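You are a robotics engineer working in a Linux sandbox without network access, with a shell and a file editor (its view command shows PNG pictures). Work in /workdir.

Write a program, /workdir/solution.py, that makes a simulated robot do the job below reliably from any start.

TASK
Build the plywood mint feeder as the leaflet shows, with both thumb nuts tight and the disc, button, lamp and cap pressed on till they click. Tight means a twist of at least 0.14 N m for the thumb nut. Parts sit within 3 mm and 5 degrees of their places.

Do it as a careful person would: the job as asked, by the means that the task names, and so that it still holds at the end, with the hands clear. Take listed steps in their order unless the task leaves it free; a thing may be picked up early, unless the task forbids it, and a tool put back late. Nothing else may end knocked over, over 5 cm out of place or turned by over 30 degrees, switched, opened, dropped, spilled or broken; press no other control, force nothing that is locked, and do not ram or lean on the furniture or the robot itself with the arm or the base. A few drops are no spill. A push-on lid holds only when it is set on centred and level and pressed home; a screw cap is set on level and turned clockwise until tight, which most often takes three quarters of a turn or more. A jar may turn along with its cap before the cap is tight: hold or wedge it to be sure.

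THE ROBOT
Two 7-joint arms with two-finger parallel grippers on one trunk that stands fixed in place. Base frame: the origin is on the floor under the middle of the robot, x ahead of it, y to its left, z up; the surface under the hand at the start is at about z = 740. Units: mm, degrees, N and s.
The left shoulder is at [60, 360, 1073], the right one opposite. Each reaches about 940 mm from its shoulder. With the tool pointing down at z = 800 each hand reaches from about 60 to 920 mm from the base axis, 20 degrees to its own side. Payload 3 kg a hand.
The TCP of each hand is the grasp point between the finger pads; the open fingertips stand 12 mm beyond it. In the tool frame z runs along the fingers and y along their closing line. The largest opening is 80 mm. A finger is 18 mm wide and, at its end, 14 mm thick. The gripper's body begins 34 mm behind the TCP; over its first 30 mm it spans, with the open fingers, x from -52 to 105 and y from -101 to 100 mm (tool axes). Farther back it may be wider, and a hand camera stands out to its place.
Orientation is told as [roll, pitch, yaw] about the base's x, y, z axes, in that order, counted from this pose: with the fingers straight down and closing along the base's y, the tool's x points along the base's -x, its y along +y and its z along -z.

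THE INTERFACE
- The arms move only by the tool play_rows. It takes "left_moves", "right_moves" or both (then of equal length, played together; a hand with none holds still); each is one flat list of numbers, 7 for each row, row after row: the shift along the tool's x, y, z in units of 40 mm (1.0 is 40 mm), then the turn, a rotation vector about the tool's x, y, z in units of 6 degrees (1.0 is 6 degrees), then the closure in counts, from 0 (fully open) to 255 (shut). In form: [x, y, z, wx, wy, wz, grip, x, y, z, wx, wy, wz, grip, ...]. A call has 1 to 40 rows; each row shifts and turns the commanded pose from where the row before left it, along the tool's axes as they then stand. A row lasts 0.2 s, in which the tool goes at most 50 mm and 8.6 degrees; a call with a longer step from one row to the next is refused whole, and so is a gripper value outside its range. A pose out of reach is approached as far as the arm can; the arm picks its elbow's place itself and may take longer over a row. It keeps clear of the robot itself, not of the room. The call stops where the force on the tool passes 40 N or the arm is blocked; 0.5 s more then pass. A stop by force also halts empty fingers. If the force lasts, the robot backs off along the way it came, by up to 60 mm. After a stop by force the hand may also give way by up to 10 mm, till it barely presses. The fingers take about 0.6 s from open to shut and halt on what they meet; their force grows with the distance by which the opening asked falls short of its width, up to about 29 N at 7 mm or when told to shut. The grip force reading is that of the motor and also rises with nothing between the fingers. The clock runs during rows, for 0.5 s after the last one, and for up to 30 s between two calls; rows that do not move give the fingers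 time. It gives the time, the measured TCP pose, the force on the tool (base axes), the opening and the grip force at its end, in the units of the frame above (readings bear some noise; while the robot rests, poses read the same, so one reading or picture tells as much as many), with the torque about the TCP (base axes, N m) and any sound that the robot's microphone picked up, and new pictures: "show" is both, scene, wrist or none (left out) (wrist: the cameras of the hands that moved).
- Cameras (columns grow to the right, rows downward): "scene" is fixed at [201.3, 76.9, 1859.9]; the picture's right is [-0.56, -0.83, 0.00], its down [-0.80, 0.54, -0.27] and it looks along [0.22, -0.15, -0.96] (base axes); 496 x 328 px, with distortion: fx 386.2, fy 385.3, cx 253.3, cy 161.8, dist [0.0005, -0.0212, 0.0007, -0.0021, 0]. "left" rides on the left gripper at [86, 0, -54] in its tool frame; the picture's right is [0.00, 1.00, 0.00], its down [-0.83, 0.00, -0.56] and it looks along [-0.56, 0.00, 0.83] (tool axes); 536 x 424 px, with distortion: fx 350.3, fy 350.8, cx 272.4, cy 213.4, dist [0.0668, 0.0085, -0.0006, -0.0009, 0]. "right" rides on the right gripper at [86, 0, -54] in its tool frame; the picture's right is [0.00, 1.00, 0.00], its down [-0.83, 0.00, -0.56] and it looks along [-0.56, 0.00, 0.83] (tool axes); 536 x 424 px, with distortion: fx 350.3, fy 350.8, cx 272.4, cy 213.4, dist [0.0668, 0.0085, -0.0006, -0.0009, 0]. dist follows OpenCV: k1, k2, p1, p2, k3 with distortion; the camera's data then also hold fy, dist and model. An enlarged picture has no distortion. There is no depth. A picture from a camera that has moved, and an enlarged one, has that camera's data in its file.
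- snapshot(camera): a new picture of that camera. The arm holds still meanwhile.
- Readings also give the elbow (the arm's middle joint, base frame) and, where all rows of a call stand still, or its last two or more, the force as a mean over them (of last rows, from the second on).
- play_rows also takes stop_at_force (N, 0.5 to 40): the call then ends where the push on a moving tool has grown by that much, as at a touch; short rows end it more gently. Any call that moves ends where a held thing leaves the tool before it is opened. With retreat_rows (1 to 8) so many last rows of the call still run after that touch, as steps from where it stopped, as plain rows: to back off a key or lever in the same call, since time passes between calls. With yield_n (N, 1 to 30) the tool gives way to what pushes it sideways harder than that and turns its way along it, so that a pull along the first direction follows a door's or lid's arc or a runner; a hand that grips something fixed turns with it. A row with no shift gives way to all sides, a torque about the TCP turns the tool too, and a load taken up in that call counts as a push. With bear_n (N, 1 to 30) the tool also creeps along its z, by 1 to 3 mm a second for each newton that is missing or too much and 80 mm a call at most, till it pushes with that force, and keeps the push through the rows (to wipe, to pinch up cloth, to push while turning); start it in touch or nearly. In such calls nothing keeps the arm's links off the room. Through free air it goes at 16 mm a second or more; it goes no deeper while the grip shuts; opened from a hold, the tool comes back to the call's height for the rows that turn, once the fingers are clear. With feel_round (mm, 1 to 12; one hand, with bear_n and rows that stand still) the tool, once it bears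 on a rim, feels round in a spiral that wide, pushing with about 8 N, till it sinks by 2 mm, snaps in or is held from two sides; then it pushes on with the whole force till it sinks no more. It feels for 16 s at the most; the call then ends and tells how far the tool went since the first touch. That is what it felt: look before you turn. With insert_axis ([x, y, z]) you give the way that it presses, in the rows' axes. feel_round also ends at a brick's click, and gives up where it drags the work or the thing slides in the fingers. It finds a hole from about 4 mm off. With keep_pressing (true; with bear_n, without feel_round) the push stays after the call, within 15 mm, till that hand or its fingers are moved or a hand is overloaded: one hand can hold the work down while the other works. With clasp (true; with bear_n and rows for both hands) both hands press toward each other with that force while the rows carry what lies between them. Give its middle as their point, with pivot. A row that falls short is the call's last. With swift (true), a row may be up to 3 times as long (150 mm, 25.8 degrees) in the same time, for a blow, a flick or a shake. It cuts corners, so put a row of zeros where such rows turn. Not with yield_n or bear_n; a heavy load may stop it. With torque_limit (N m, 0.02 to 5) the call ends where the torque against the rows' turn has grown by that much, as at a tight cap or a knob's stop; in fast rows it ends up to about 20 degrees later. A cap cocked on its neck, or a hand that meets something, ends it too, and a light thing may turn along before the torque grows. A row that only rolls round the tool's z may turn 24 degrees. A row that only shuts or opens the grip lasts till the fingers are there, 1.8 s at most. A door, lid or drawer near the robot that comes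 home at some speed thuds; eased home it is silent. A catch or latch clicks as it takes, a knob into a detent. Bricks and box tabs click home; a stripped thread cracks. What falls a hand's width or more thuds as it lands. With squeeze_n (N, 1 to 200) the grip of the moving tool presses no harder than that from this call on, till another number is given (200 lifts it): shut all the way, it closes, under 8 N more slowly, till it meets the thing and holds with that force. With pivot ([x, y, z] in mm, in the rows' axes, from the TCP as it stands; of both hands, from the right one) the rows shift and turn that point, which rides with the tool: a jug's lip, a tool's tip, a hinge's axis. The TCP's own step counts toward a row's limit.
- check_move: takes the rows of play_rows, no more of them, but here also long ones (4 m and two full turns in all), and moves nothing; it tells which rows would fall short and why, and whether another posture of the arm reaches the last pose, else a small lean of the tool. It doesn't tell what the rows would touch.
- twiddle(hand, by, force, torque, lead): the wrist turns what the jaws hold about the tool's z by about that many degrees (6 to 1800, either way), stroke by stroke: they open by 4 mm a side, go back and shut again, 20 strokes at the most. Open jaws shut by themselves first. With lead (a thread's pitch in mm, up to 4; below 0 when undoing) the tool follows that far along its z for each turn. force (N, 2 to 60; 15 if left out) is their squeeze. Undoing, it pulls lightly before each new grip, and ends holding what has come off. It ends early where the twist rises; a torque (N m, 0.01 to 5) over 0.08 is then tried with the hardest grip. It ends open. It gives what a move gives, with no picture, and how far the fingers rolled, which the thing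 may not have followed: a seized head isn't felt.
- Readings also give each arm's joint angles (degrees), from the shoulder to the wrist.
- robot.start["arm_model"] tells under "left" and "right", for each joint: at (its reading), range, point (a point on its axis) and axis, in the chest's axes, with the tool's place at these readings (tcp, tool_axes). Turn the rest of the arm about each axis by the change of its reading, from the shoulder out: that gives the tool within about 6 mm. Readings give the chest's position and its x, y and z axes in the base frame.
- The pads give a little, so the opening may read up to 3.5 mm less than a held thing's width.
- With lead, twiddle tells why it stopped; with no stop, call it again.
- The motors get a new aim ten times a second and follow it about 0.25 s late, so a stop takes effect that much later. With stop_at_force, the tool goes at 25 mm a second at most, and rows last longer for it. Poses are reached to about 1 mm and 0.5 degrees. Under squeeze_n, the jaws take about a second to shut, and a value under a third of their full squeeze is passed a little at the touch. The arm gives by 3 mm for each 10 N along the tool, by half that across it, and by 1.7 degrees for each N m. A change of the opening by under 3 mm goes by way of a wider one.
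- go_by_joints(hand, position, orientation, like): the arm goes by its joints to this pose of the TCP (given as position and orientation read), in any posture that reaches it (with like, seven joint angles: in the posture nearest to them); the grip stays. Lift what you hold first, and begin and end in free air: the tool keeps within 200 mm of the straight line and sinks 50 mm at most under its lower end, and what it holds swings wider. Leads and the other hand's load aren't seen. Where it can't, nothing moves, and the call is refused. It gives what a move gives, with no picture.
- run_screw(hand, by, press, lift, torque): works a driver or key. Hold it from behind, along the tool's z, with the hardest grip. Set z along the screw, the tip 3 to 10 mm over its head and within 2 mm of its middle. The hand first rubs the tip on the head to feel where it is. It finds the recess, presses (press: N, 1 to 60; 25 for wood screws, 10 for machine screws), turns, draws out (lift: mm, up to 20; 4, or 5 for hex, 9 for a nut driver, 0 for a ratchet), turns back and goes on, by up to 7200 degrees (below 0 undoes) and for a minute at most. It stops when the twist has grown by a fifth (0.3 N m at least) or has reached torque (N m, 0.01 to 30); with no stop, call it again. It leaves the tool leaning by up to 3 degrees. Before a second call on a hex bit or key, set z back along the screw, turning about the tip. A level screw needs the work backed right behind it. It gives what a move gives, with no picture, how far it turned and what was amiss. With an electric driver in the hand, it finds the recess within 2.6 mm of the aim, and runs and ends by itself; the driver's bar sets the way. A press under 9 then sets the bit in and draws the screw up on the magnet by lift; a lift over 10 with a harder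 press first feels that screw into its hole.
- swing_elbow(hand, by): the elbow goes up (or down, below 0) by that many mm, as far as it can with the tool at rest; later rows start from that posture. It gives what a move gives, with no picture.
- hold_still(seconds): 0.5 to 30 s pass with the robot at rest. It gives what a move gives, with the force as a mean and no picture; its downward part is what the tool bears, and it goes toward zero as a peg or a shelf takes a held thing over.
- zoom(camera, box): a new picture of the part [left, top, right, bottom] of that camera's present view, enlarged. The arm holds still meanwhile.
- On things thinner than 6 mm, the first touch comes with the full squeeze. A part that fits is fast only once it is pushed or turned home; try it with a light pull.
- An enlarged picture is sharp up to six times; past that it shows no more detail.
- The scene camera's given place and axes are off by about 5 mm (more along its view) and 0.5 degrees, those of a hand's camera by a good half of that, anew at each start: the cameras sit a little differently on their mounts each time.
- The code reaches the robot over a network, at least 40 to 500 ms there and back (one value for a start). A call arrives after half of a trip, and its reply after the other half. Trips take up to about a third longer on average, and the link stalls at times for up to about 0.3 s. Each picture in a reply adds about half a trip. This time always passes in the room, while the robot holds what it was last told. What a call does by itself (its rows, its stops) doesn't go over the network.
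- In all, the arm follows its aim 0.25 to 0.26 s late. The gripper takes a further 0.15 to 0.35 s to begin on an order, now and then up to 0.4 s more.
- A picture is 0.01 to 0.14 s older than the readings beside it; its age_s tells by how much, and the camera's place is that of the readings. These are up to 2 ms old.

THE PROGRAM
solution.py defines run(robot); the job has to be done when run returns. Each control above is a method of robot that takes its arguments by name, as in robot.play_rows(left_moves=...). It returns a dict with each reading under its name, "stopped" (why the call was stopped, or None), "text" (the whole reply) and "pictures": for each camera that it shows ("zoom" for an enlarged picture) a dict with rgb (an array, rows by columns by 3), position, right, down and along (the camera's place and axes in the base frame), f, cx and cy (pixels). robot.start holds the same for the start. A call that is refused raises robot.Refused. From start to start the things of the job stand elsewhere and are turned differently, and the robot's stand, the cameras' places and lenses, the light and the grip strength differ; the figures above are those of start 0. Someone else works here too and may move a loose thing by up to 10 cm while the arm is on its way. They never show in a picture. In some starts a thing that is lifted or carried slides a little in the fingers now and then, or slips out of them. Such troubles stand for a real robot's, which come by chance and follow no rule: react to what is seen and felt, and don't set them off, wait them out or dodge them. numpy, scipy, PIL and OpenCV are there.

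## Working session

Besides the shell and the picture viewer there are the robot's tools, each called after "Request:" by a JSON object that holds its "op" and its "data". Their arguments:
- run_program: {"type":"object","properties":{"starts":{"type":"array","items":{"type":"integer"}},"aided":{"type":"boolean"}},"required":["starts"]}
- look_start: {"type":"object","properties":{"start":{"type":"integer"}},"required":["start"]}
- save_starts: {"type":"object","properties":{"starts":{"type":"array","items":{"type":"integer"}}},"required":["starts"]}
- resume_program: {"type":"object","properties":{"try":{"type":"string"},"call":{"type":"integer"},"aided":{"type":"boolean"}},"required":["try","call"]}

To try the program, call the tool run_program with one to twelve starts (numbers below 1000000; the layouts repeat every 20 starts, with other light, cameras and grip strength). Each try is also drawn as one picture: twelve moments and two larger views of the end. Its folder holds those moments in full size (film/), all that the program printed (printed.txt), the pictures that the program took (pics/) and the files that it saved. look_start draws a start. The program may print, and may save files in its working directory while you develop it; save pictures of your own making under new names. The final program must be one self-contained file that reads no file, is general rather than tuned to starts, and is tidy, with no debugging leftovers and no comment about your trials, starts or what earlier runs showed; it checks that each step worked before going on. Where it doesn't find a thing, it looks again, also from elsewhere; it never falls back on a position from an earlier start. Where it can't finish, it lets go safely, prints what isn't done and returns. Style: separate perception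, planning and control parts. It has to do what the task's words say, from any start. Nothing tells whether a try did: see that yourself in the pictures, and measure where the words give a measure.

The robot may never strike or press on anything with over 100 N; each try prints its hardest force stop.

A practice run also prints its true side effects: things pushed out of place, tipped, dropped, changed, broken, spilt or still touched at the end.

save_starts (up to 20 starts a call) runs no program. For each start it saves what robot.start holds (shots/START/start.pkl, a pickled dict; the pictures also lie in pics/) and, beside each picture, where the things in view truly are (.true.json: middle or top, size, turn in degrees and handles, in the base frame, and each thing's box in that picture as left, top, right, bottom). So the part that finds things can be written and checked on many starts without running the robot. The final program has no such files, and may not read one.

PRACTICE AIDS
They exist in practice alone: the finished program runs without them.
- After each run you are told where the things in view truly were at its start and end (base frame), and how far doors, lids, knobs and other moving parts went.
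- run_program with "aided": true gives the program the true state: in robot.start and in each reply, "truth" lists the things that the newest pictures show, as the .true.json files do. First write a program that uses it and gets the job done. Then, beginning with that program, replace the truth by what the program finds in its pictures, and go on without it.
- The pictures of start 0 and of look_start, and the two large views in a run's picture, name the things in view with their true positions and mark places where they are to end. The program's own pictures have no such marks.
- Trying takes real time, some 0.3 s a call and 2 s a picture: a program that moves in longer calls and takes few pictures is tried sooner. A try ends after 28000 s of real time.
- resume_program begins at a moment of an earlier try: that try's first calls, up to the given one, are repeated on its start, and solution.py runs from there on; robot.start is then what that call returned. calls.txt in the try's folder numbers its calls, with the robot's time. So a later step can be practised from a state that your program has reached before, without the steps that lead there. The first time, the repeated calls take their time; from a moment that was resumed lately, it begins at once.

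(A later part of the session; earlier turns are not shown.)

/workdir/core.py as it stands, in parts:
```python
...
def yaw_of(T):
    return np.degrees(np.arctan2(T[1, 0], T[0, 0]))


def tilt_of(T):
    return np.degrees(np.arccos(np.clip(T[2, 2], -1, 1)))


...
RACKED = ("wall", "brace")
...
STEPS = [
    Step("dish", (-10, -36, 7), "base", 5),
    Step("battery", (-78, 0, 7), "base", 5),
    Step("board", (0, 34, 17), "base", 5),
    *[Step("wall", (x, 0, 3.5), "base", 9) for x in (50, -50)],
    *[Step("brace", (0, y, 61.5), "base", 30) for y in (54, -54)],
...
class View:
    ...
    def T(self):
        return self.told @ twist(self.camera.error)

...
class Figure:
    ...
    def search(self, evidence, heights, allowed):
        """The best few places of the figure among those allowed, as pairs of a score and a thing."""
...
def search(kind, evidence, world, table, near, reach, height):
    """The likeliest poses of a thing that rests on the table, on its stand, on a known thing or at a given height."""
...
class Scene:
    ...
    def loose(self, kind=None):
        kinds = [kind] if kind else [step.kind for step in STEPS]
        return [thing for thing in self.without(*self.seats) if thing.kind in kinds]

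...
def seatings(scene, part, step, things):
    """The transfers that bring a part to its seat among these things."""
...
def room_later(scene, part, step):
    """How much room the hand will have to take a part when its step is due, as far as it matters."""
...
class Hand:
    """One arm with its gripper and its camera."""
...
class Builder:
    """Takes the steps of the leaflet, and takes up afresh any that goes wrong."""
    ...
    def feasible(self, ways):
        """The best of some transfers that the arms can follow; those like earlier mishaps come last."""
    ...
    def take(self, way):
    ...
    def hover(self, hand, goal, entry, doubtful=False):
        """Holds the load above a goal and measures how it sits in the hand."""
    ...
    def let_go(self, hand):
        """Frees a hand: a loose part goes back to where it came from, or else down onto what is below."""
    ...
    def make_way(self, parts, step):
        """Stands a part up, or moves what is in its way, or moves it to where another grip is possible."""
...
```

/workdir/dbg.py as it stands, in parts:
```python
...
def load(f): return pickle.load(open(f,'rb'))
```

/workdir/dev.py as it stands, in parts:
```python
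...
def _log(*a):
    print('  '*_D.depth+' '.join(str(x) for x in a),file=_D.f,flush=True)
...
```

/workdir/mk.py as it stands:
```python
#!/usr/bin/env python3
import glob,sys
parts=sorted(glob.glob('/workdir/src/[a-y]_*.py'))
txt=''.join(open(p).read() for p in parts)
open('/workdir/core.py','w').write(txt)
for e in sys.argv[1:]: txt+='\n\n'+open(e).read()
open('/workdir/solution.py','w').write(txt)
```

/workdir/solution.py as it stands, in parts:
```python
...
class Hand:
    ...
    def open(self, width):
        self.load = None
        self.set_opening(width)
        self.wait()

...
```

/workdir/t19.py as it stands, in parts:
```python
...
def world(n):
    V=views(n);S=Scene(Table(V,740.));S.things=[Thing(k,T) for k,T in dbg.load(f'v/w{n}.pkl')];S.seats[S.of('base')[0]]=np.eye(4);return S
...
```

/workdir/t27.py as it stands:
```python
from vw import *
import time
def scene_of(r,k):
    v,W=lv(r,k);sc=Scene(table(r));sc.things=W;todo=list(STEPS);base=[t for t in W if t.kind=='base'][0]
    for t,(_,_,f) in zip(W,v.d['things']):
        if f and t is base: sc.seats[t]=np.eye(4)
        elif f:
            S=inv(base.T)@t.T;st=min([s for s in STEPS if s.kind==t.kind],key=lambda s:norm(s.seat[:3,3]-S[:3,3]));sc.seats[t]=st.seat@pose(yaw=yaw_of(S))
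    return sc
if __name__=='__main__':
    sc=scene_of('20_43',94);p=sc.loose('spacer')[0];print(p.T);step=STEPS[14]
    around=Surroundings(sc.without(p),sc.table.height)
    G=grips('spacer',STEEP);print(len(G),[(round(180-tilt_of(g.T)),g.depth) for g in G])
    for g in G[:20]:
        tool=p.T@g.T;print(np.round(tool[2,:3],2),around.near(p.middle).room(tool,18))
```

```bash
cd /workdir && cat src/d_search.py
```

```text
# ======================================================================================
# Perception: finding things by colour and shape
# ======================================================================================


def likeness(seen, expected, latitude=1.0):
    """From 0 to 1, how well colours match those expected, with allowance for light and shade."""
    power = np.einsum("...i,...i", expected, expected)
    product = np.einsum("...i,...i", seen, expected)
    light = np.maximum(product / power, 0.05)
    hue = (np.einsum("...i,...i", seen, seen) - product ** 2 / power) / (4 + 0.05 * light * np.sqrt(power)) ** 2
    return 1 / (1 + (hue / (2.5 * latitude) + (np.log(light) / 0.5) ** 2) ** 2)


def balance(camera, views):
    """Sets a camera's gains so that the commonest colour, which is the table's, reads as in the models."""
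    pixels = np.vstack([view.smooth[::6, ::6].reshape(-1, 3) for view in views]) + 0.1
    commonest = max(pixels[::len(pixels) // 60], key=lambda colour: likeness(pixels, colour).sum())
    typical = np.median(pixels[likeness(pixels, commonest) > 0.5], axis=0)
    camera.gain = np.float32(ALBEDO[MATERIAL["table"]] / typical)


class Table:
    """The height and the outline of the table, and the patches of it that were seen bare."""

    CELL = 5.0

    def __init__(self, views, height):
        self.height = height
        x, y = np.meshgrid(np.arange(0, 1200, self.CELL), np.arange(-1000, 1000, self.CELL), indexing="ij")
        self.cells = np.stack([x, y, np.full(x.shape, height)], -1)
        bare = np.zeros(x.shape, bool)
        for view in views:
            pixels = view.project(self.cells)
            bare |= view.inside(pixels) & (likeness(view.colours(pixels), ALBEDO[MATERIAL["table"]]) > 0.7)
        _, labels = cv2.connectedComponents(cv2.erode(np.uint8(bare), np.ones((3, 3))))
        self.sides = ConvexHull(self.cells[labels == np.bincount(labels[labels > 0]).argmax()][:, :2]).equations
        self.space = cv2.distanceTransform(np.uint8(bare), cv2.DIST_L2, 5) * self.CELL

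    def holds(self, points, margin=0.0):
        return (points[:, :2] @ self.sides[:, :2].T + self.sides[:, 2]).max(1) < -margin


class Evidence:
    """A view at half size, and how far the things known so far explain it."""

    def __init__(self, view, things, table):
        self.view = view
        self.size = (view.size + 1) // 2
        self.pixels = 2.0 * np.stack(np.meshgrid(*map(np.arange, self.size)), -1).reshape(-1, 2)
        everywhere = np.arange(len(self.pixels))
        self.depth, self.material, self.colour, owner = view.render(self.pixels, things)
        self.usable = (table.holds(self.meet(everywhere, table.height)) | (owner >= 0))
        self.usable &= ~self.grown(self.material == MATERIAL["hand"], 7)
        self.excused = self.material == MATERIAL["paper"]
        for k, thing in enumerate(things):
            if thing.kind in STANDS:
                self.excused |= self.outline(thing) & (owner != k)
        seen = (view.smooth[::2, ::2] * view.camera.gain).reshape(-1, 3)
        self.seen = seen / np.float32(np.median((seen.sum(1) / self.colour.sum(1))[self.usable]) if self.usable.any() else 1)
        self.known = np.zeros(len(self.pixels), np.float32)
        self.explain(everywhere)

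    def grown(self, mask, by):
        return cv2.dilate(np.uint8(mask).reshape(self.size[::-1]), np.ones((by, by))).ravel() > 0

    def meet(self, index, height):
        """Where the rays of some pixels come down to a height."""
        rays, eye = self.view.rays(self.pixels[index]), self.view.T[:3, 3]
        return eye + rays * ((height - eye[2]) / np.minimum(rays[:, 2], -0.05))[:, None]

    def outline(self, thing):
        corners = np.int32(np.clip(self.view.project(thing.cloud) / 2 + 0.5, -9999, 9999))
        return cv2.fillConvexPoly(np.zeros(self.size[::-1], np.uint8), cv2.convexHull(corners), 1).ravel() > 0

    def explain(self, index):
        """Rims, which blur, and print, and what shows through holes are not held against the models."""
        seen, colour = self.seen[index], self.colour[index]
        beside = np.take(self.colour, index + np.outer([1, -1], [1, self.size[0]]).reshape(4, 1), 0, mode="clip")
        doubtful = (abs(beside - colour).sum(2) > 60).any(0) | self.excused[index]
        doubtful |= (self.material[index] == MATERIAL["shade"]) & (seen.sum(1) < 150)
        latitude = np.where(self.material[index] == MATERIAL["table"], 0.3, 1)
        shadow = likeness(seen, 0.65 * colour, latitude) * np.where(self.material[index] == MATERIAL["grey"], 0.6, 0.9)
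        self.known[index] = np.max([likeness(seen, colour, latitude), shadow, 0.25 + 0.55 * doubtful], axis=0)

    def cover(self, thing):
        """The pixels that a thing would cover, with its depth, material and colour there."""
        index = np.flatnonzero(self.grown(self.outline(thing), 3))
        depth, material, colour, owner = self.view.render(self.pixels[index], [thing])
        nearer = (owner == 0) & (depth < self.depth[index]) & self.usable[index]
        return index[nearer], depth[nearer], material[nearer], colour[nearer]

    def gain(self, thing):
        """By how many pixels a thing would explain the view better, and how many it would cover."""
        index, _, _, colour = self.cover(thing)
        return np.array([(likeness(self.seen[index], colour) - self.known[index]).sum(), len(index)])

    def add(self, thing):
        index, depth, material, colour = self.cover(thing)
        outline = self.outline(thing)
        self.excused |= outline & (thing.kind in STANDS)
        self.depth[index], self.material[index], self.colour[index] = depth, material, colour
        self.excused[index] = material == MATERIAL["paper"]
        self.explain(np.flatnonzero(self.grown(outline, 5)))


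class Figure:
    """Coloured points that stand for a kind of thing.

    Given a way in which it rests, the figure has its lowest point at height 0; else it has its middle there.
    """

    def __init__(self, kind, rest=None):
        free = rest is None
        thing = Thing(kind, np.eye(4) if free else rest)
        cloud, middle = thing.cloud, thing.middle
        self.kind, self.bulk = kind, thing.bulk
        self.T = shifted(thing.T, -np.r_[middle[:2], middle[2] if free else cloud[:, 2].min()])
        self.radius = norm(np.ptp(cloud, axis=0)[:2 + free]) / 2
        samples = []
        for solid in thing.solids:
            points, normals, side = solid.surface(max(np.sqrt(len(cloud)) / 6, 2.5))
            T = self.T @ solid.at
            material = np.where(side, MATERIAL[solid.side], MATERIAL[solid.face])
            samples.append(np.c_[apply(T, points), normals @ T[:3, :3].T, solid.areas(side), material])
        samples = np.vstack(samples)
        outside = samples[:, :3] + 0.4 * samples[:, 3:6]
        hidden = np.any([solid.holds(apply(inv(self.T @ solid.at), outside)) for solid in thing.solids], axis=0)
        samples = np.float32(np.random.default_rng(0).permutation(samples[~hidden & (free | (samples[:, 5] > -0.3))]))
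        self.points, self.normals, self.areas = samples[:, :3], samples[:, 3:6], samples[:, 6]
        self.materials = samples[:, 7].astype(int)
        self.colours = shaded(self.materials, self.normals[:, 2])

    def score(self, positions, turns, evidence, count):
        """For each position and rotation, how much better the figure would explain the views."""
        points, normals, areas = self.points[:count], self.normals[:count], self.areas[:count]
        turns = np.float32(turns.as_matrix())
        colours = shaded(self.materials[:count], turns[:, 2] @ normals.T)
        printed = self.kind == "leaflet"
        gain, covered = np.zeros((2, len(positions)))
        for e in evidence:
            view, T = e.view, np.float32(e.view.T)
            margin = -self.radius * view.focus[0] / norm(positions - T[:3, 3], axis=1)
            rows = np.flatnonzero(view.inside(view.project(positions), margin[:, None]))
            if not len(rows):
                continue
            to_view = turns[rows].transpose(0, 2, 1) @ T[:3, :3]
            local = points @ to_view + np.float32(apply(inv(T), positions[rows]))[:, None]
            depth = np.maximum(local[..., 2], 20)
            u, v = (np.rint((local[..., k] / depth * view.focus[k] + view.centre[k]) / 2).astype(int) for k in (0, 1))
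            inside = (u >= 0) & (u < e.size[0]) & (v >= 0) & (v < e.size[1])
            index = (v * e.size[0] + u) * inside
            size = np.maximum(-np.einsum("...i,...i", normals @ to_view, local), 0) * areas / depth ** 3
            size *= (inside & e.usable[index] & (depth < e.depth[index] + 3)) * view.focus[0] ** 2 / 4
            known = e.known[index]
            like = np.maximum(likeness(e.seen[index], colours[rows]), printed * (1 - known))
            gain[rows] += (size * (like - known)).sum(1)
            covered[rows] += size.sum(1)
        scale = self.areas.sum() / areas.sum()
        return gain * scale / np.sqrt(covered * scale + self.bulk / 8)

    def rate(self, places, evidence, count):
        """The scores of rows of x, y, z and yaw."""
        return self.score(places[:, :3], Rotation.from_euler("z", places[:, 3:], degrees=True), evidence, count)

    def seeds(self, e, heights, chance):
        """Places that put a point of the figure on an unexplained pixel of its colour."""
        weight = self.areas * (0.3 + np.maximum(self.normals[:, 2], 0))
        _, patch = cv2.connectedComponents(np.uint8((e.known < 0.5) & e.usable).reshape(e.size[::-1]))
        patch = patch.ravel()
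        share = (patch > 0) / np.sqrt(np.bincount(patch)[patch] + self.bulk / 8) + 1e-12
        index = chance.choice(len(patch), min(20 * np.count_nonzero(patch), 20000), p=share / share.sum())
        point = chance.choice(len(weight), len(index), p=weight / weight.sum())
        match = likeness(e.seen[index], self.colours[point]) > 0.7
        index, offset = index[match], self.points[point[match]]
        z, yaw = chance.choice(heights, len(index)), chance.uniform(-180, 180, len(index))
        turned = (offset[:, 0] + 1j * offset[:, 1]) * np.exp(1j * np.radians(yaw))
        return np.c_[e.meet(index, z + offset[:, 2])[:, :2] - np.c_[turned.real, turned.imag], z, yaw]

    def search(self, evidence, heights, allowed):
        """The best few places of the figure among those allowed, as pairs of a score and a thing."""
        chance = np.random.default_rng(0)
        places = np.vstack([self.seeds(e, heights, chance) for e in evidence])
        places = chance.permutation(places[allowed(places)])[:2500]
        scores = self.rate(places, evidence, 60) if len(places) else np.zeros(1)
        wander = np.array([3 + self.radius / 12, 3 + self.radius / 12, 0, 6 + 300 / self.radius])
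        found = []
        for _ in range(14):
            least = 0.3 * max((score for score, _ in found), default=0)
            if scores.max() <= least or sum(score > least for score, _ in found) == 5:
                break
            best = places[scores.argmax()]
            apart = norm(places[:, :3] - best[:3], axis=1) / (8 + self.radius / 4) + abs(wrap(places[:, 3] - best[3])) / 150
            share = 1.0
            while share > 0.15:
                tries = best + np.vstack([np.zeros(4), share * wander * chance.normal(size=(40, 4))])
                merit = self.rate(tries, evidence, 1200 if self.radius > 150 else 250)
                share *= 0.95 if merit.max() > max(merit[0], 0) * 1.01 + 0.1 else 0.55
                best, score = tries[merit.argmax()], max(merit.max(), 0)
            thing = Thing(self.kind, pose(*best) @ self.T)
            if self.radius < 50:
                gain, covered = sum(e.gain(thing) for e in evidence)
                score = max(gain, 0) / np.sqrt(covered + self.bulk / 8)
            scores[apart < (1 if score else 2.2)] = -np.inf
            found += [(score, thing)] if score else []
        return found


    def climb(self, thing, evidence, floor):
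        """The best pose, turned any way and not below a floor, that small steps from that of a thing lead to."""
        chance = np.random.default_rng(0)
        T = thing.T @ inv(self.T)
        position, turn = T[:3, 3], Rotation.from_matrix(T[:3, :3])
        wander = np.repeat([2 + self.radius / 20, 4 + 200 / self.radius], 3)
        share = 1.0
        while share > 0.12:
            steps = np.vstack([np.zeros(6), share * wander * chance.normal(size=(70, 6))])
            positions, turns = position + steps[:, :3], Rotation.from_rotvec(steps[:, 3:], degrees=True) * turn
            positions[:, 2] = np.maximum(positions[:, 2], floor - (turns.as_matrix()[:, 2] @ self.points.T).min(1))
            merit = self.score(positions, turns, evidence, 500)
            share *= 0.97 if merit.max() > max(merit[0], 0) * 1.005 + 0.05 else 0.6
            position, turn = positions[merit.argmax()], turns[merit.argmax()]
        return Thing(self.kind, frame(position, turn.as_matrix()) @ self.T)

    def turned_about(self, point, evidence):
        """The thing with its middle at a point, in the few unlike ways in which it best fits there."""
        turns = Rotation.random(1500, random_state=0)
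        scores = self.score(np.tile(point, (len(turns), 1)), turns, evidence, 150)
        found = []
        for k in np.argsort(-scores)[:60]:
            thing = Thing(self.kind, frame(point, turns[k].as_matrix()) @ self.T)
            if len(found) < 4 and all(angle_between(thing, other) > 45 for other in found):
                found.append(thing)
        return found


def angle_between(a, b):
    """By how much two poses of a thing are turned against each other, as far as that shows."""
    if a.kind in ROUND:
        return np.degrees(np.arccos(np.clip(a.T[:3, 2] @ b.T[:3, 2], -1, 1)))
    turns = (0, 180) if a.kind in TWO_FOLD else (0,)
    return min(norm(untwist(inv(a.T) @ b.T @ pose(yaw=turn))[3:]) for turn in turns)


def plainest(thing):
    """Of the poses that leave a thing looking the same, one with its top up and, if it is round, its x level."""
    T = thing.T
    if thing.kind in REVERSIBLE and T[2, 2] < 0:
        T = T @ pose(z=REVERSIBLE[thing.kind], roll=180)
    if thing.kind in ROUND:
        T = T @ pose(yaw=-np.degrees(np.arctan2(T[2, 0], T[2, 1])))
    return T


def same_pose(a, b):
    """Whether two poses of a thing are so alike that one edge fit serves for both."""
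    return angle_between(a, b) < 25 and norm(a.T[:3, 3] - b.T[:3, 3]) < 4 + a.radius / 6


def floors(kind, upright, table):
    """The heights at which a thing rests on the table or on its stand."""
    if not upright or kind not in STANDS:
        return table.height + np.zeros(1)
    return table.height + np.array([0, STANDS[kind]] if kind in RISERS else [STANDS[kind]])


class Finding:
    """A pose of a thing; its merit ranks it among others, and its match, up to 1, tells how sure it is."""

    def __init__(self, thing, score=0.0):
        self.thing = thing
        self.odds = 1.0 if thing.upright else 0.75 if thing.T[2, 2] > -0.5 else 0.45
        self.merit, self.match, self.gain, self.edges = score * self.odds, 0.0, 0.0, 0.0

    def refine(self, evidence, world, table, free=False):
        """Fits the thing to the edges in the views that show most of it; unless free, it keeps its rest."""
        thing = self.thing
        views = [e.view for e in sorted(evidence, key=lambda e: -(e.outline(thing) & e.usable).sum())[:3]]
        loose, turn = 1.5 + thing.radius / 50, 1.5 + 100 / thing.radius
        levels = floors(thing.kind, thing.upright, table)
        if free:
            fit(thing, views, world, (loose, loose, loose, 1.5 * turn, 1.5 * turn, 1.5 * turn),
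                frame(thing.middle, np.eye(3)))
            thing.T = plainest(thing)
        elif len(levels) > 1 and len(views) > 1 and thing.T[2, 3] < levels[1] + 1 and tilt_of(thing.T) < 0.1:
            fit(thing, views, world, (loose, loose, 8, 0, 0, turn))
            thing.T[2, 3] = levels[abs(levels - thing.T[2, 3]).argmin()]
        self.edges = fit(thing, views, world, (loose, loose, 0, 0, 0, turn))
        self.gain, covered = sum(e.gain(thing) for e in evidence)
        covered += thing.bulk / 8
        self.merit = self.gain / np.sqrt(covered) * (0.1 + self.edges) ** 2 * self.odds
        self.match = min(self.edges, 2 * self.gain / covered)
        return self

    def rival(self, evidence):
        """The likeliest pose among those that are merely turned on the spot."""
        middle = pose(*self.thing.middle)
        turned = [Thing(self.thing.kind, middle @ pose(yaw=turn) @ inv(middle) @ self.thing.T)
                  for turn in (range(15, 360, 15) if self.thing.kind == "disc" else [180])]
        return Finding(max(turned, key=lambda thing: sum(e.gain(thing)[0] for e in evidence)))


def search(kind, evidence, world, table, near, reach, height):
    """The likeliest poses of a thing that rests on the table, on its stand, on a known thing or at a given height."""
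    tops = {round(thing.T[2, 3] + solid.high) for thing in world if tilt_of(thing.T) < 3
            for solid in thing.solids if solid.at[2, 2] == 1} if kind not in FURNITURE and not height else ()
    ground = cKDTree(np.vstack([np.zeros((1, 3))] + [thing.cloud for thing in world]))
    found = []
    for k, rest in enumerate(rests(kind)):
        levels = [height] if height else floors(kind, k == 0, table)

        def allowed(places):
            borne = np.isin(places[:, 2], levels) | (ground.query(places[:, :3], distance_upper_bound=4)[0] < 4)
            return borne & (norm(places[:, :2] - near[:2], axis=1) < reach) & table.holds(places)

        figure, own = Figure(kind, rest), []
        heights = np.r_[np.repeat(levels, 1 + len(tops) // 6), list(tops)]
        for score, thing in sorted(figure.search(evidence, heights, allowed), key=lambda pair: -pair[0]):
            if not any(same_pose(thing, other.thing) for other in own):
                own.append(Finding(thing, score * 0.9 ** len(own)))
        found += own
    return sorted(found, key=lambda finding: -finding.merit)


def find(kind, evidence, world, table, near=np.zeros(2), reach=np.inf, height=None):
    """The best supported finding of a thing of this kind; one without a match if there is none."""
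    found = search(kind, evidence, world, table, near, reach, height)
    if not found:
        return Finding(Thing(kind, np.eye(4)))
    short = [finding for finding in found if finding.merit >= 0.5 * found[0].merit]
    short = short[:3 if found[0].thing.radius > 50 else 6]
    best = max((finding.refine(evidence, world, table) for finding in short), key=lambda finding: finding.merit)
    if kind not in TWO_FOLD and not (kind in ROUND and abs(best.thing.T[2, 2]) > 0.9):
        best = max(best, best.rival(evidence).refine(evidence, world, table), key=lambda finding: finding.gain)
    return best


def find_fallen(kind, evidence, world, table, near, reach):
    """The best supported finding of a thing that may also lean on others, from several views of it."""
    plain = find(kind, evidence, world, table, near, reach)
    ground = np.vstack([[(0, 0, 0)], *(thing.cloud for thing in world)])
    ground = ground[norm(ground[:, :2] - near[:2], axis=1) < reach + plain.thing.radius]
    heights = np.arange(table.height, ground[:, 2].max(initial=table.height) + 8, 4)

    def allowed(places):
        return norm(places[:, :2] - near[:2], axis=1) < reach

    def rated(thing):
        gain, covered = sum(e.gain(thing) for e in evidence)
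        return Finding(thing, gain / np.sqrt(covered + thing.bulk / 8))

    rough = [pair for rest in rests(kind) for pair in Figure(kind, rest).search(evidence, heights, allowed)]
    starts = [thing for _, thing in sorted(rough, key=lambda pair: -pair[0])[:6]] + [plain.thing] * int(plain.gain > 0)
    if not starts:
        return plain
    figure = Figure(kind)
    found = [rated(figure.climb(thing, evidence, table.height)) for thing in starts]
    middle = max(found, key=lambda finding: finding.merit).thing.middle
    found += [rated(figure.climb(thing, evidence, table.height)) for thing in figure.turned_about(middle, evidence)]
    short = []
    for finding in sorted(found, key=lambda finding: -finding.merit):
        if len(short) < 5 and not any(same_pose(finding.thing, other.thing) for other in short):
            short.append(finding)
    best = max((finding.refine(evidence, world, table, True) for finding in short), key=lambda finding: finding.merit)
    return best if best.merit > 1.25 * plain.merit else plain
```

```bash
cd /workdir && (python3 t19.py 20 21 22 23 24 25 26 27 28 29 > p1.txt 2>&1 &) ; (python3 t19.py 30 31 32 33 34 35 36 37 38 39 > p2.txt 2>&1 &) ; cat > stress.py <<'EOF'
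# ---- practice only: let a part go in the air to exercise the recovery ----
import random,re
_S=int(re.search(r'start(\d+)',os.getcwd()).group(1)) if re.search(r'start(\d+)',os.getcwd()) else 0
_rnd=random.Random(_S)
_PLAN=list(_DROPS.get(_S,[]))
_grasp0=Hand.grasp
def _grasp(h,part,grip):
    _grasp0(h,part,grip)
    if part.kind in _PLAN and part.upright: _PLAN.remove(part.kind);h.doom=_rnd.choice([0,1,2,3,4,6,8,11])
Hand.grasp=_grasp
_send0=Hand.send
def _send(h,rows,**o):
    if getattr(h,'doom',None) is not None and h.load and not o:
        k=min(h.doom,max(len(rows)-1,0));h.doom=None
        c=int(np.clip(round(255*(1-(h.load.width+8)/80)),0,255))
        rows=[list(r) for r in rows[:k+4]];rows+=[[0.]*6+[255] for _ in range(k+4-len(rows))]
        for r in rows[k:]: r[6]=c
        rows+=[[0.]*6+[255]]
        _log('FORCED DROP',h.load.part.kind,'row',k)
    return _send0(h,rows,**o)
Hand.send=_send
_carry0=Builder.carry_out
def _carry(b,step):
    try: _carry0(b,step)
    except Failure as f:
        _log('FAILED',f);print('FAILED',f)
        for kind in [k for k in dict.fromkeys(_PLAN) if k not in RACKED]:
            try:
                for h in b.hands.values(): b.let_go(h)
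                st=next(s for s in STEPS if s.kind==kind);sc=b.scene
                way=b.feasible(sorted([w for p in sc.loose(kind) for w in seatings(sc,p,st,sc.things)],key=lambda w:w.cost))
                if not way: continue
                try: b.hover(b.take(way),way.goal,st.entry)
                except Setback as s: print('test',kind,s)
                for h in b.hands.values(): b.let_go(h)
                for p in sc.loose(kind):
                    if not p.upright: b.make_way([p],st)
            except (Setback,Failure) as s: _log('TEST FAILED',kind,s);print('TEST FAILED',kind,s)
        raise
Builder.carry_out=_carry
EOF
cat > drops.py <<'EOF'
_DROPS={60:'dish wall plate button spacer nut cap'.split(),63:'battery brace servo lamp bridge tube'.split(),70:'board brace deck disc nut cap'.split(),73:'wall wall brace disc spacer tube nut'.split()}
EOF
sleep 200; cat p1.txt p2.txt | cut -c1-420
```

```text
20 17s [dish] ahead 0.0; RELOC cap l c1.9 r8.0 l0->[660. 320.]; board l c5.6 r3.1 l0
21 20s board l c7.5 r3.8 l15; [servo]; RELOC servo r c9.0 r8.0 l30->[ 480. -520.]; NO button
22 9s board l c6.9 r8.0 l0
23 11s board l c4.8 r8.0 l0
24 14s board l c5.2 r4.4 l0; [servo]; RELOC servo r c3.0 r8.0 l0->[ 360. -550.]; servo r c5.8 r8.0 l15; [nut]; RELOC nut r c3.8 r8.0 l15->[ 600. -280.]
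25 33s board l c4.9 r6.4 l0; brace l c6.4 r7.3 l15; [lamp]; RELOC lamp r c8.8 r5.6 l30->[ 480. -430.]; [spacer]; RELOC spacer r c2.5 r3.6 l0->[ 660. -250.]
26 22s [dish] ahead 0.0; RELOC nut r c2.3 r3.3 l0->[ 690. -430.]; battery l c10.1 r3.1 l15; board l c4.8 r7.1 l0; servo r c5.0 r8.0 l15; [lamp]; RELOC lamp r c8.6 r8.0 l30->[ 600. -520.]; NO cap
27 9s [dish] ahead 0.0; RELOC nut r c2.8 r4.0 l0->[ 420. -460.]; brace r c4.7 r7.0 l0; brace r c4.8 r7.0 l0; spacer r c4.9 r1.3 l0
28 21s [board]; RELOC board l c10.2 r8.0 l40->[570. 410.]; FAIL nut; NO cap
29 25s [dish] ahead 0.0; RELOC spacer r c2.5 r5.9 l0->[ 420. -430.]; board l c7.4 r3.8 l15; [servo]; RELOC servo r c9.0 r8.0 l30->[ 540. -490.]; spacer l c7.8 r1.8 l30
30 22s board l c4.8 r7.6 l0; NO button; [spacer]; RELOC spacer r c2.5 r3.5 l0->[ 540. -430.]; [nut]; RELOC nut r c3.8 r8.0 l15->[ 540. -430.]
31 12s board l c4.8 r7.4 l0
32 9s board l c5.0 r6.1 l0; NO servo
33 13s board l c7.4 r3.8 l15; lamp r c5.2 r7.2 l15; [nut]; RELOC nut r c3.8 r7.9 l15->[ 450. -490.]
34 15s board l c5.1 r4.9 l0; [nut]; RELOC nut r c9.6 r8.0 l30->[ 570. -370.]; NO cap
35 21s [dish] ahead 0.0; RELOC nut r c1.9 r8.0 l0->[ 660. -190.]; board l c4.8 r7.6 l0; brace l c6.4 r7.3 l15; [servo]; RELOC servo r c4.3 r8.0 l0->[ 690. -370.]; servo r c6.5 r8.0 l15
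36 14s [dish] ahead 0.0; RELOC nut r c2.9 r4.3 l0->[ 420. -520.]; servo r c5.0 r8.0 l15
37 8s battery l c6.0 r8.0 l15; board l c5.0 r8.0 l0; NO servo; NO button
38 7s battery r c10.7 r7.0 l15; board l c5.0 r8.0 l0; NO lamp; NO spacer
39 11s board l c4.9 r6.1 l0
```

```bash
cd /workdir && cat > t35.py <<'EOF'
from t27 import *
sc=scene_of('21_48',60)
for t in sc.things: print(t.kind,np.round(t.T[:3,3],1),round(yaw_of(t.T)),round(tilt_of(t.T)))
for p in sc.loose('nut'):
    print(room_later(sc,p,STEPS[17]))
from t19 import world
S=world(28)
for t in S.things:
    if t.kind in('nut','base','deck','cap','holder'): print(t.kind,np.round(t.T[:3,3],1),round(yaw_of(t.T)),round(tilt_of(t.T)))
EOF
python3 t35.py
```

```text
leaflet [685.9  -3.2 740.1] 1 0
base [ 496.3 -111.8  740.1] 108 0
deck [ 385.3 -340.3  761.8] -90 0
deck riser [ 385.3 -340.3  739.8] -90 0
holder [ 535.6 -315.8  739.8] 0 0
wall [ 511.5 -159.2  743.7] -72 0
wall [481.  -64.5 744. ] 108 0
wall rack [370.3 100.1 739.8] -90 0
disc [586.4  92.9 739.8] -83 0
bridge [332.7 -90.1 755.8] -180 0
plate riser [332.7 -90.1 739.8] -90 0
plate [460.4 255.5 755.8] -90 0
plate riser [460.4 255.5 739.8] -90 0
brace [ 445.4 -129.4  801.6] -72 0
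brace rack [360.6 255.2 739.8] 90 0
board [ 463.9 -122.6  757.6] 108 0
board riser [490.3 100.4 739.8] 91 0
dish [ 533.8 -109.7  747.7] -162 0
cap [ 442.4 -427.1  739.8] -72 0
servo [482.3  60.6 739.8] 177 0
tube [ 634.7 -309.4  739.8] -60 0
battery [ 520.5 -186.1  747.4] 108 0
nut [ 420.  -580.   739.8] 30 0
nut [ 527.9 -584.2  739.8] -11 0
button [ 636.  -434.1  739.8] -172 0
lamp [ 385.2 -474.4  739.8] 162 0
spacer [ 683.9 -434.4  739.8] 178 0
spacer [ 287.8 -250.   739.8] -11 0
8.0
8.0
base [ 497.3 -111.9  740. ] 108 0
deck [ 385.  -340.2  762. ] -90 0
holder [ 535.4 -315.2  740. ] 0 0
nut [ 527.2 -584.3  740. ] -75 0
nut [ 486.3 -281.3  749.8] -41 90
```

```bash
cd /workdir && python3 mk.py dev.py drops.py stress.py && python3 -c "import ast;ast.parse(open('solution.py').read())"
```

```text
(no output)
```

Request:
{"op": "run_program", "data": {"starts": [60,63,70,73], "aided": true}}

```text
start 60: the program ran to its end; ended at 1150 s after 473 calls; force stops 0; side effects: none; picture: runs/022_start60/film.png
truly, at the start (base frame, mm): feeder base middle [480.0, -39.0, 751.0], turned -94.0 degrees; side wall middle [370.0, 175.0, 790.0], turned -90.0 degrees; cross brace middle [338.0, 305.0, 758.0], turned -90.0 degrees; side wall middle [370.0, 125.0, 790.0], turned -90.0 degrees; cross brace middle [382.0, 305.0, 758.0], turned -90.0 degrees; servo plate middle [460.0, 305.0, 759.0], turned -90.0 degrees; controller board middle [489.0, 150.0, 756.0], turned -101.0 degrees; block battery middle [524.0, 308.0, 749.0], turned 94.0 degrees; catch dish middle [624.0, -6.0, 750.0], turned -93.0 degrees; hopper bridge middle [332.0, -40.0, 759.0], turned 0.0 degrees; feeder deck middle [385.0, -290.0, 785.0], turned -90.0 degrees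; servo middle [455.0, -452.0, 766.0], turned -151.0 degrees; spacer middle [649.0, -255.0, 752.0], turned 100.0 degrees; spacer middle [289.0, -86.0, 752.0], turned 11.0 degrees; hopper tube middle [628.0, -367.0, 782.0], turned 48.0 degrees; start button middle [632.0, -434.0, 756.0], turned -32.0 degrees
truly, at the end (base frame, mm): feeder base middle [480.0, -39.0, 751.0], turned -94.0 degrees; side wall middle [483.0, 11.0, 791.0], turned -94.0 degrees; side wall middle [476.0, -89.0, 791.0], turned 86.0 degrees; catch dish middle [444.0, -27.0, 757.0], turned -138.0 degrees; hopper bridge middle [332.0, -40.0, 759.0], turned 0.0 degrees; feeder deck middle [480.0, -39.0, 855.0], turned -94.0 degrees; spacer middle [421.0, -61.0, 850.0], turned 124.0 degrees; spacer middle [333.0, -80.0, 774.0], turned -36.0 degrees; hopper tube middle [628.0, -367.0, 782.0], turned 48.0 degrees; start button middle [453.0, -110.0, 836.0], turned 0.0 degrees; pilot lamp middle [497.0, -114.0, 836.0], turned 61.0 degrees; thumb nut middle [376.0, -410.0, 747.0], turned -163.0 degrees; thumb nut middle [528.0, -188.0, 747.0], turned -156.0 degrees; pocket disc middle [480.0, -30.0, 848.0], turned -93.0 degrees; hopper cap middle [658.0, 319.0, 746.0], turned -121.0 degrees
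Taking up the dish again: the cap has left the left hand.
Taking up the dish again: the dish has left the left hand.
Taking up the wall again: the wall has left the left hand.
Taking up the plate again: the plate has left the left hand.
Taking up the button again: the button has left the right hand.
Taking up the spacer again: the spacer has left the left hand.
FAILED the spacer is not to be found
test nut the nut has left the right hand
Stopped: the spacer is not to be found.  Not done: spacer, bridge, nut, nut, tube, cap.
calls 473 clock 1150 real 2173 cpu 299

start 63: the program ran to its end; ended at 1412 s after 501 calls; force stops 4, the hardest at 40 N; side effects: none; picture: runs/022_start63/film.png
truly, at the start (base frame, mm): feeder base middle [511.0, -73.0, 751.0], turned -92.0 degrees; side wall middle [420.0, 125.0, 790.0], turned -90.0 degrees; cross brace middle [388.0, 255.0, 758.0], turned -90.0 degrees; side wall middle [420.0, 75.0, 790.0], turned -90.0 degrees; cross brace middle [432.0, 255.0, 758.0], turned -90.0 degrees; servo plate middle [510.0, 255.0, 759.0], turned -90.0 degrees; controller board middle [556.0, 119.0, 756.0], turned 89.0 degrees; block battery middle [600.0, 333.0, 749.0], turned 80.0 degrees; catch dish middle [678.0, 222.0, 750.0], turned 107.0 degrees; hopper bridge middle [382.0, -90.0, 759.0], turned 0.0 degrees; feeder deck middle [435.0, -340.0, 785.0], turned -90.0 degrees; servo middle [731.0, -332.0, 766.0], turned -139.0 degrees; spacer middle [353.0, -480.0, 752.0], turned 124.0 degrees; spacer middle [654.0, -213.0, 752.0], turned -46.0 degrees; hopper tube middle [662.0, -69.0, 782.0], turned -141.0 degrees; start button middle [540.0, -512.0, 756.0], turned 126.0 degrees
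truly, at the end (base frame, mm): feeder base middle [510.0, -73.0, 751.0], turned -92.0 degrees; side wall middle [512.0, -24.0, 791.0], turned -92.0 degrees; cross brace middle [565.0, -75.0, 817.0], turned -92.0 degrees; side wall middle [509.0, -124.0, 791.0], turned -92.0 degrees; cross brace middle [554.0, 55.0, 754.0], turned -85.0 degrees; servo plate middle [510.0, 255.0, 759.0], turned -90.0 degrees; controller board middle [544.0, -74.0, 763.0], turned -92.0 degrees; block battery middle [512.0, 4.0, 756.0], turned -92.0 degrees; catch dish middle [476.0, -62.0, 757.0], turned 96.0 degrees; hopper bridge middle [463.0, -97.0, 775.0], turned 60.0 degrees; feeder deck middle [435.0, -340.0, 785.0], turned -90.0 degrees; servo middle [690.0, -461.0, 766.0], turned 0.0 degrees; spacer middle [353.0, -480.0, 752.0], turned 124.0 degrees; spacer middle [643.0, -235.0, 746.0], turned -27.0 degrees; hopper tube middle [690.0, 351.0, 782.0], turned -35.0 degrees; start button middle [540.0, -512.0, 756.0], turned 126.0 degrees
Taking up the battery again: the battery has left the left hand.
Taking up the board again: stopped in row 2 (left hand): the force on the tool passed its limit at 40 N (the readings are from after the stop); the commanded pose is now the measured one.
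Taking up the brace again: the brace has left the left hand.
Taking up the brace again: the fingers do not get to the brace.
Taking up the brace again: stopped in row 2 (right hand): the force on the tool passed its limit at 40 N (the readings are from after the stop); the commanded pose is now the measured one.
Taking up the brace again: the fingers do not get to the brace.
Taking up the brace again: stopped in row 2 (right hand): the force on the tool passed its limit at 40 N (the readings are from after the stop); the commanded pose is now the measured one.
Taking up the brace again: stopped in row 2 (right hand): the force on the tool passed its limit at 40 N (the readings are from after the stop); the commanded pose is now the measured one.
Taking up the brace again: the fingers do not get to the brace.
Taking up the brace again: the fingers do not get to the brace.
Taking up the brace again: the fingers do not get to the brace.
Taking up the brace again: the fingers do not get to the brace.
Taking up the brace again: the fingers do not get to the brace.
Taking up the brace again: the fingers do not get to the brace.
Taking up the brace again: the fingers do not get to the brace.
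FAILED the brace could not be fitted
test servo the servo has left the right hand
test lamp the lamp has left the right hand
test bridge the bridge has left the left hand
test tube the tube has left the left hand
Stopped: the brace could not be fitted.  Not done: brace, plate, servo, deck, button, lamp, disc, spacer, spacer, bridge, nut, nut, tube, cap.
calls 501 clock 1412 real 2378 cpu 390

start 70: the program ran to its end; ended at 1168 s after 446 calls; force stops 1, the hardest at 40 N; side effects: none; picture: runs/022_start70/film.png
truly, at the start (base frame, mm): feeder base middle [626.0, -28.0, 751.0], turned -95.0 degrees; side wall middle [520.0, 175.0, 790.0], turned -90.0 degrees; cross brace middle [488.0, 305.0, 758.0], turned -90.0 degrees; side wall middle [520.0, 125.0, 790.0], turned -90.0 degrees; cross brace middle [532.0, 305.0, 758.0], turned -90.0 degrees; servo plate middle [610.0, 305.0, 759.0], turned -90.0 degrees; controller board middle [645.0, 157.0, 756.0], turned -97.0 degrees; block battery middle [764.0, 316.0, 749.0], turned -120.0 degrees; catch dish middle [765.0, 50.0, 750.0], turned -18.0 degrees; hopper bridge middle [482.0, -40.0, 759.0], turned 0.0 degrees; feeder deck middle [535.0, -290.0, 785.0], turned -90.0 degrees; servo middle [775.0, -387.0, 766.0], turned -68.0 degrees; spacer middle [635.0, -204.0, 752.0], turned -12.0 degrees; spacer middle [744.0, -442.0, 752.0], turned 28.0 degrees; hopper tube middle [769.0, -175.0, 782.0], turned 104.0 degrees; start button middle [702.0, -454.0, 756.0], turned 62.0 degrees
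truly, at the end (base frame, mm): feeder base middle [626.0, -28.0, 751.0], turned -95.0 degrees; side wall middle [622.0, -78.0, 791.0], turned -95.0 degrees; hopper bridge middle [482.0, -40.0, 759.0], turned 0.0 degrees; feeder deck middle [626.0, -28.0, 855.0], turned -95.0 degrees; spacer middle [569.0, -489.0, 752.0], turned -68.0 degrees; spacer middle [744.0, -442.0, 752.0], turned 28.0 degrees; hopper tube middle [769.0, -175.0, 782.0], turned 104.0 degrees; start button middle [598.0, -99.0, 836.0], turned -17.0 degrees; pilot lamp middle [642.0, -103.0, 836.0], turned 158.0 degrees; thumb nut middle [623.0, -168.0, 747.0], turned 4.0 degrees; thumb nut middle [776.0, -233.0, 747.0], turned 160.0 degrees; pocket disc middle [626.0, -21.0, 854.0], turned -94.0 degrees; hopper cap middle [466.0, -175.0, 746.0], turned 134.0 degrees
Taking up the dish again: the dish has left the left hand.
Taking up the battery again: the battery does not lie as it was first seen.
Taking up the battery again: the battery does not lie as it was first seen.
Taking up the board again: the board has left the left hand.
Taking up the brace again: the brace has left the left hand.
Taking up the deck again: the deck has left the right hand.
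Taking up the disc again: the disc has left the left hand.
FAILED the disc is not to be found
test nut the nut has left the right hand
test cap stopped in row 2 (right hand): the force on the tool passed its limit at 40 N (the readings are from after the stop); the commanded pose is now the measured one
Stopped: the disc is not to be found.  Not done: disc, spacer, spacer, bridge, nut, nut, tube, cap.
calls 446 clock 1168 real 2086 cpu 343

start 73: the program ran to its end; ended at 1712 s after 656 calls; force stops 0; side effects: none; picture: runs/022_start73/film.png
truly, at the start (base frame, mm): feeder base middle [529.0, -88.0, 751.0], turned -89.0 degrees; side wall middle [420.0, 125.0, 790.0], turned -90.0 degrees; cross brace middle [388.0, 255.0, 758.0], turned -90.0 degrees; side wall middle [420.0, 75.0, 790.0], turned -90.0 degrees; cross brace middle [432.0, 255.0, 758.0], turned -90.0 degrees; servo plate middle [510.0, 255.0, 759.0], turned -90.0 degrees; controller board middle [535.0, 109.0, 756.0], turned -94.0 degrees; block battery middle [579.0, 231.0, 749.0], turned 6.0 degrees; catch dish middle [665.0, -40.0, 750.0], turned -16.0 degrees; hopper bridge middle [382.0, -90.0, 759.0], turned 0.0 degrees; feeder deck middle [435.0, -340.0, 785.0], turned -90.0 degrees; servo middle [684.0, -323.0, 766.0], turned 173.0 degrees; spacer middle [802.0, -405.0, 752.0], turned 137.0 degrees; spacer middle [547.0, -520.0, 752.0], turned 103.0 degrees; hopper tube middle [357.0, 25.0, 782.0], turned 36.0 degrees; start button middle [716.0, -386.0, 756.0], turned 69.0 degrees
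truly, at the end (base frame, mm): feeder base middle [529.0, -88.0, 751.0], turned -89.0 degrees; side wall middle [529.0, -138.0, 791.0], turned -89.0 degrees; side wall middle [529.0, -38.0, 791.0], turned -89.0 degrees; catch dish middle [492.0, -78.0, 757.0], turned -104.0 degrees; hopper bridge middle [529.0, -114.0, 866.0], turned 90.0 degrees; feeder deck middle [529.0, -88.0, 855.0], turned -90.0 degrees; hopper tube middle [529.0, -114.0, 887.0], turned 177.0 degrees; start button middle [507.0, -161.0, 836.0], turned 89.0 degrees; pilot lamp middle [551.0, -161.0, 836.0], turned -180.0 degrees; thumb nut middle [472.0, -114.0, 876.0], turned -58.0 degrees; thumb nut middle [586.0, -113.0, 876.0], turned 73.0 degrees; pocket disc middle [529.0, -77.0, 848.0], turned -95.0 degrees; hopper cap middle [529.0, -114.0, 928.0], turned 21.0 degrees
Taking up the board again: the fingers do not get to the board.
Taking up the board again: the fingers do not get to the board.
Taking up the wall again: the wall has left the right hand.
Taking up the wall again: the wall has left the right hand.
Taking up the brace again: the brace has left the left hand.
Taking up the brace again: the fingers do not get to the brace.
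Taking up the disc again: the disc has left the left hand.
Taking up the spacer again: the spacer has left the right hand.
Taking up the nut again: the nut has left the right hand.
Taking up the nut again: the nut has left the right hand.
Taking up the tube again: the tube has left the right hand.
The feeder is built.
calls 656 clock 1712 real 3887 cpu 323
```

```bash
cd /workdir && cp -r src bak/src_022 && for s in 60 63 70 73; do echo == $s; grep -E "FORCED|= locate|FAILED|> hand_over|! |> survey|> relocate" runs/022_start$s/log.txt | grep -v "^ *! \(take\|seat\|set_down\|relocate\|carry_out\|hand_over\) " | sed 's/^ *//; s/\[3\], \[[^]]*\], 60//' | cut -c1-150 | uniq -c | sed 's/^ *1 //'; done
```

```text
== 60
> relocate(way[cap left w34 gap46 room8.0 c1.9 lean0 (660.0 320.0 739.9 y0.0 t0.0)])
FORCED DROP cap row 4
= locate(cap(638.0 -91.8 739.9 y131.9 t0.0), ) -> True (643.2 -52.4 739.9 y-43.9 t0.0)  cpu8.7
> relocate(way[cap left w34 gap46 room3.4 c2.6 lean0 (660.0 320.0 739.9 y0.0 t0.0)])
FORCED DROP dish row 4
= locate(dish(624.4 -5.5 739.9 y-48.7 t0.0), ) -> True (613.7 -8.4 739.9 y150.3 t0.0) belief-truth [ 0.75  0.54 -0.06] yaw 76.3 cpu9.4
FORCED DROP wall row 2
= locate(wall(370.7 175.1 742.9 y89.9 t0.0), ) -> True (371.4 174.3 743.6 y-90.0 t9.4) belief-truth [ 0.34 -0.31 -0.09] yaw -0.0 cpu4.8
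FORCED DROP plate row 4
= locate(plate(460.7 305.1 755.9 y-90.1 t0.0), ) -> True (503.4 248.7 739.9 y66.6 t0.0) belief-truth [ 0.45 -0.27 -0.11] yaw -0.4 cpu5.6
FORCED DROP button row 3
= locate(button(631.8 -433.4 739.9 y66.1 t0.0), ) -> True (634.9 -431.7 739.9 y-125.5 t0.0) belief-truth [-0.12  0.32 -0.51] yaw 86.5 cpu2.3
FORCED DROP spacer row 11
      2 > survey(spacer)
FAILED the spacer is not to be found
FORCED DROP nut row 11
= locate(nut(590.8 -467.5 739.9 y-172.4 t0.0), ) -> True (528.2 -187.8 739.9 y157.9 t0.0) belief-truth [152.23 222.16  -0.11] yaw -39.1 cpu8.3
== 63
FORCED DROP battery row 11
= locate(battery(600.0 333.1 739.7 y80.2 t0.0), ) -> True (588.4 186.2 739.7 y7.3 t0.0) belief-truth [ 0.21  0.32 -0.49] yaw 0.3 cpu9.5
! grasp Setback stopped in row 2 (left hand): the force on the tool passed its limit at 40 N (the readings are from after the stop); the commanded pos
FORCED DROP brace row 11
= locate(brace(432.3 255.3 742.7 y-90.1 t0.0), ) -> True (538.9 53.7 754.1 y95.2 t89.7) belief-truth [-0.15  0.08  0.21] yaw 0.2 cpu7.5
! grasp Setback the fingers do not get to the brace
! grasp Setback stopped in row 2 (right hand): the force on the tool passed its limit at 40 N (the readings are from after the stop); the commanded po
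! grasp Setback the fingers do not get to the brace
      2 ! grasp Setback stopped in row 2 (right hand): the force on the tool passed its limit at 40 N (the readings are from after the stop); the commanded po
      7 ! grasp Setback the fingers do not get to the brace
FAILED the brace could not be fitted
FORCED DROP servo row 4
= locate(servo(731.5 -332.3 739.7 y-138.8 t0.0), ) -> True (742.5 -326.9 749.5 y-138.4 t90.0) belief-truth [-1.75  5.16 -0.49] yaw -0.4 cpu10.6
> relocate(way[servo right w53 gap65 room8.0 c10.4 lean25 (690.0 -460.0 739.7 y0.0 t0.0)])
FORCED DROP lamp row 4
= locate(lamp(685.9 -396.2 739.7 y51.3 t0.0), ) -> True (679.8 -365.7 747.9 y158.0 t85.0)  cpu3.1
> relocate(way[lamp left w16 gap24 room8.0 c6.1 lean43 (630.0 260.0 739.7 y120.0 t0.0)])
> hand_over(right, left, way[lamp left w16 gap24 room8.0 c6.1 lean43 (630.0 260.0 739.7 y120.0 t0.0)])
FORCED DROP bridge row 11
> survey(bridge)
= locate(bridge(511.3 261.9 755.7 y0.0 t0.0), ) -> True (509.3 247.9 755.7 y-0.1 t0.0) belief-truth [ 46.28 344.86 -16.29] yaw -60.1 cpu7.9
FORCED DROP tube row 1
> survey(tube)
= locate(tube(599.6 -189.0 759.5 y68.0 t94.0), ) -> True (599.1 -189.1 759.5 y68.1 t94.0) belief-truth [0.44 0.12 0.47] yaw 2.1 cpu9.3
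> relocate(way[tube left w28 gap36 room8.0 c4.7 lean47 (690.0 350.0 739.7 y120.0 t0.0)])
> hand_over(right, left, way[tube left w28 gap36 room8.0 c4.7 lean47 (690.0 350.0 739.7 y120.0 t0.0)])
== 70
> relocate(way[spacer right w13 gap25 room3.7 c1.9 lean0 (570.0 -490.0 740.0 y120.0 t0.0)])
! grasp Setback the dish has left the left hand
= locate(dish(765.0 50.0 740.0 y110.2 t0.0), ) -> True (765.2 50.2 740.0 y37.2 t0.0) belief-truth [0.23 0.13 0.08] yaw 52.2 cpu7.7
FORCED DROP board row 1
= locate(board(645.3 156.2 750.0 y-97.1 t0.0), ) -> True (645.7 161.0 750.0 y-91.2 t0.0) belief-truth [-0.29 -0.24  0.03] yaw -0.2 cpu7.1
FORCED DROP brace row 4
= locate(brace(488.5 305.5 743.0 y89.8 t0.0), ) -> True (493.6 297.6 752.0 y89.6 t0.0) belief-truth [-0.4  -0.37 -0.  ] yaw -0.4 cpu5.0
FORCED DROP deck row 11
= locate(deck(535.1 -290.1 762.0 y-90.1 t0.0), ) -> True (625.7 -23.5 838.0 y-94.6 t0.0) belief-truth [-0.31 -0.48 -0.4 ] yaw 0.4 cpu40.7
FORCED DROP disc row 11
      2 > survey(disc)
FAILED the disc is not to be found
FORCED DROP nut row 2
= locate(nut(775.1 -233.9 740.0 y155.5 t0.0), ) -> True (776.1 -233.5 740.0 y-140.8 t0.0)  cpu6.7
! grasp Setback stopped in row 2 (right hand): the force on the tool passed its limit at 40 N (the readings are from after the stop); the commanded po
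== 73
      2 ! grasp Setback the fingers do not get to the board
FORCED DROP wall row 4
= locate(wall(420.5 74.7 742.3 y-89.9 t0.0), ) -> True (441.5 48.8 743.3 y-74.8 t68.8) belief-truth [-0.38  0.65 -1.03] yaw 0.2 cpu7.4
FORCED DROP wall row 1
= locate(wall(419.4 125.1 742.3 y90.1 t0.0), ) -> True (419.8 125.6 742.8 y-90.0 t9.3) belief-truth [ 0.05  0.28 -0.91] yaw -0.0 cpu4.9
> hand_over(left, right, way[wall right w6 gap14 room5.6 c11.8 lean45 (528.5 -37.9 742.4 y-89.3 t0.0)])
FORCED DROP brace row 11
= locate(brace(432.4 255.7 742.3 y-90.0 t0.0), ) -> True (535.0 72.9 753.0 y90.2 t90.0) belief-truth [-0.05 -0.02 -1.  ] yaw 0.2 cpu8.1
! grasp Setback the fingers do not get to the brace
> hand_over(left, right, way[brace right w6 gap14 room8.0 c10.1 lean66 (475.2 -88.7 801.0 y90.7 t0.0)])
FORCED DROP disc row 2
= locate(disc(633.1 104.9 739.3 y-87.7 t0.0), ) -> True (636.8 106.4 739.3 y-87.2 t0.0)  cpu13.5
FORCED DROP spacer row 11
= locate(spacer(547.8 -520.6 739.3 y-137.2 t0.0), ) -> True (535.1 -229.7 739.3 y-105.9 t0.0) belief-truth [ 0.12 -0.7  -0.19] yaw -20.9 cpu4.8
FORCED DROP nut row 4
= locate(nut(607.5 -529.4 739.3 y-64.1 t0.0), ) -> True (605.3 -528.4 739.3 y51.5 t0.0)  cpu6.5
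> relocate(way[nut right w20 gap32 room6.4 c3.9 lean15 (450.0 -490.0 739.3 y30.0 t0.0)])
! make_way Setback the nut has left the right hand
= locate(nut(492.4 -222.5 739.3 y81.8 t0.0), ) -> True (472.8 -437.5 739.3 y94.6 t0.0)  cpu7.0
FORCED DROP tube row 1
= locate(tube(357.1 25.0 739.3 y43.4 t0.0), ) -> True (357.0 26.1 739.3 y-19.1 t0.0) belief-truth [ 0.02 -0.92 -0.19] yaw -54.1 cpu6.9
```

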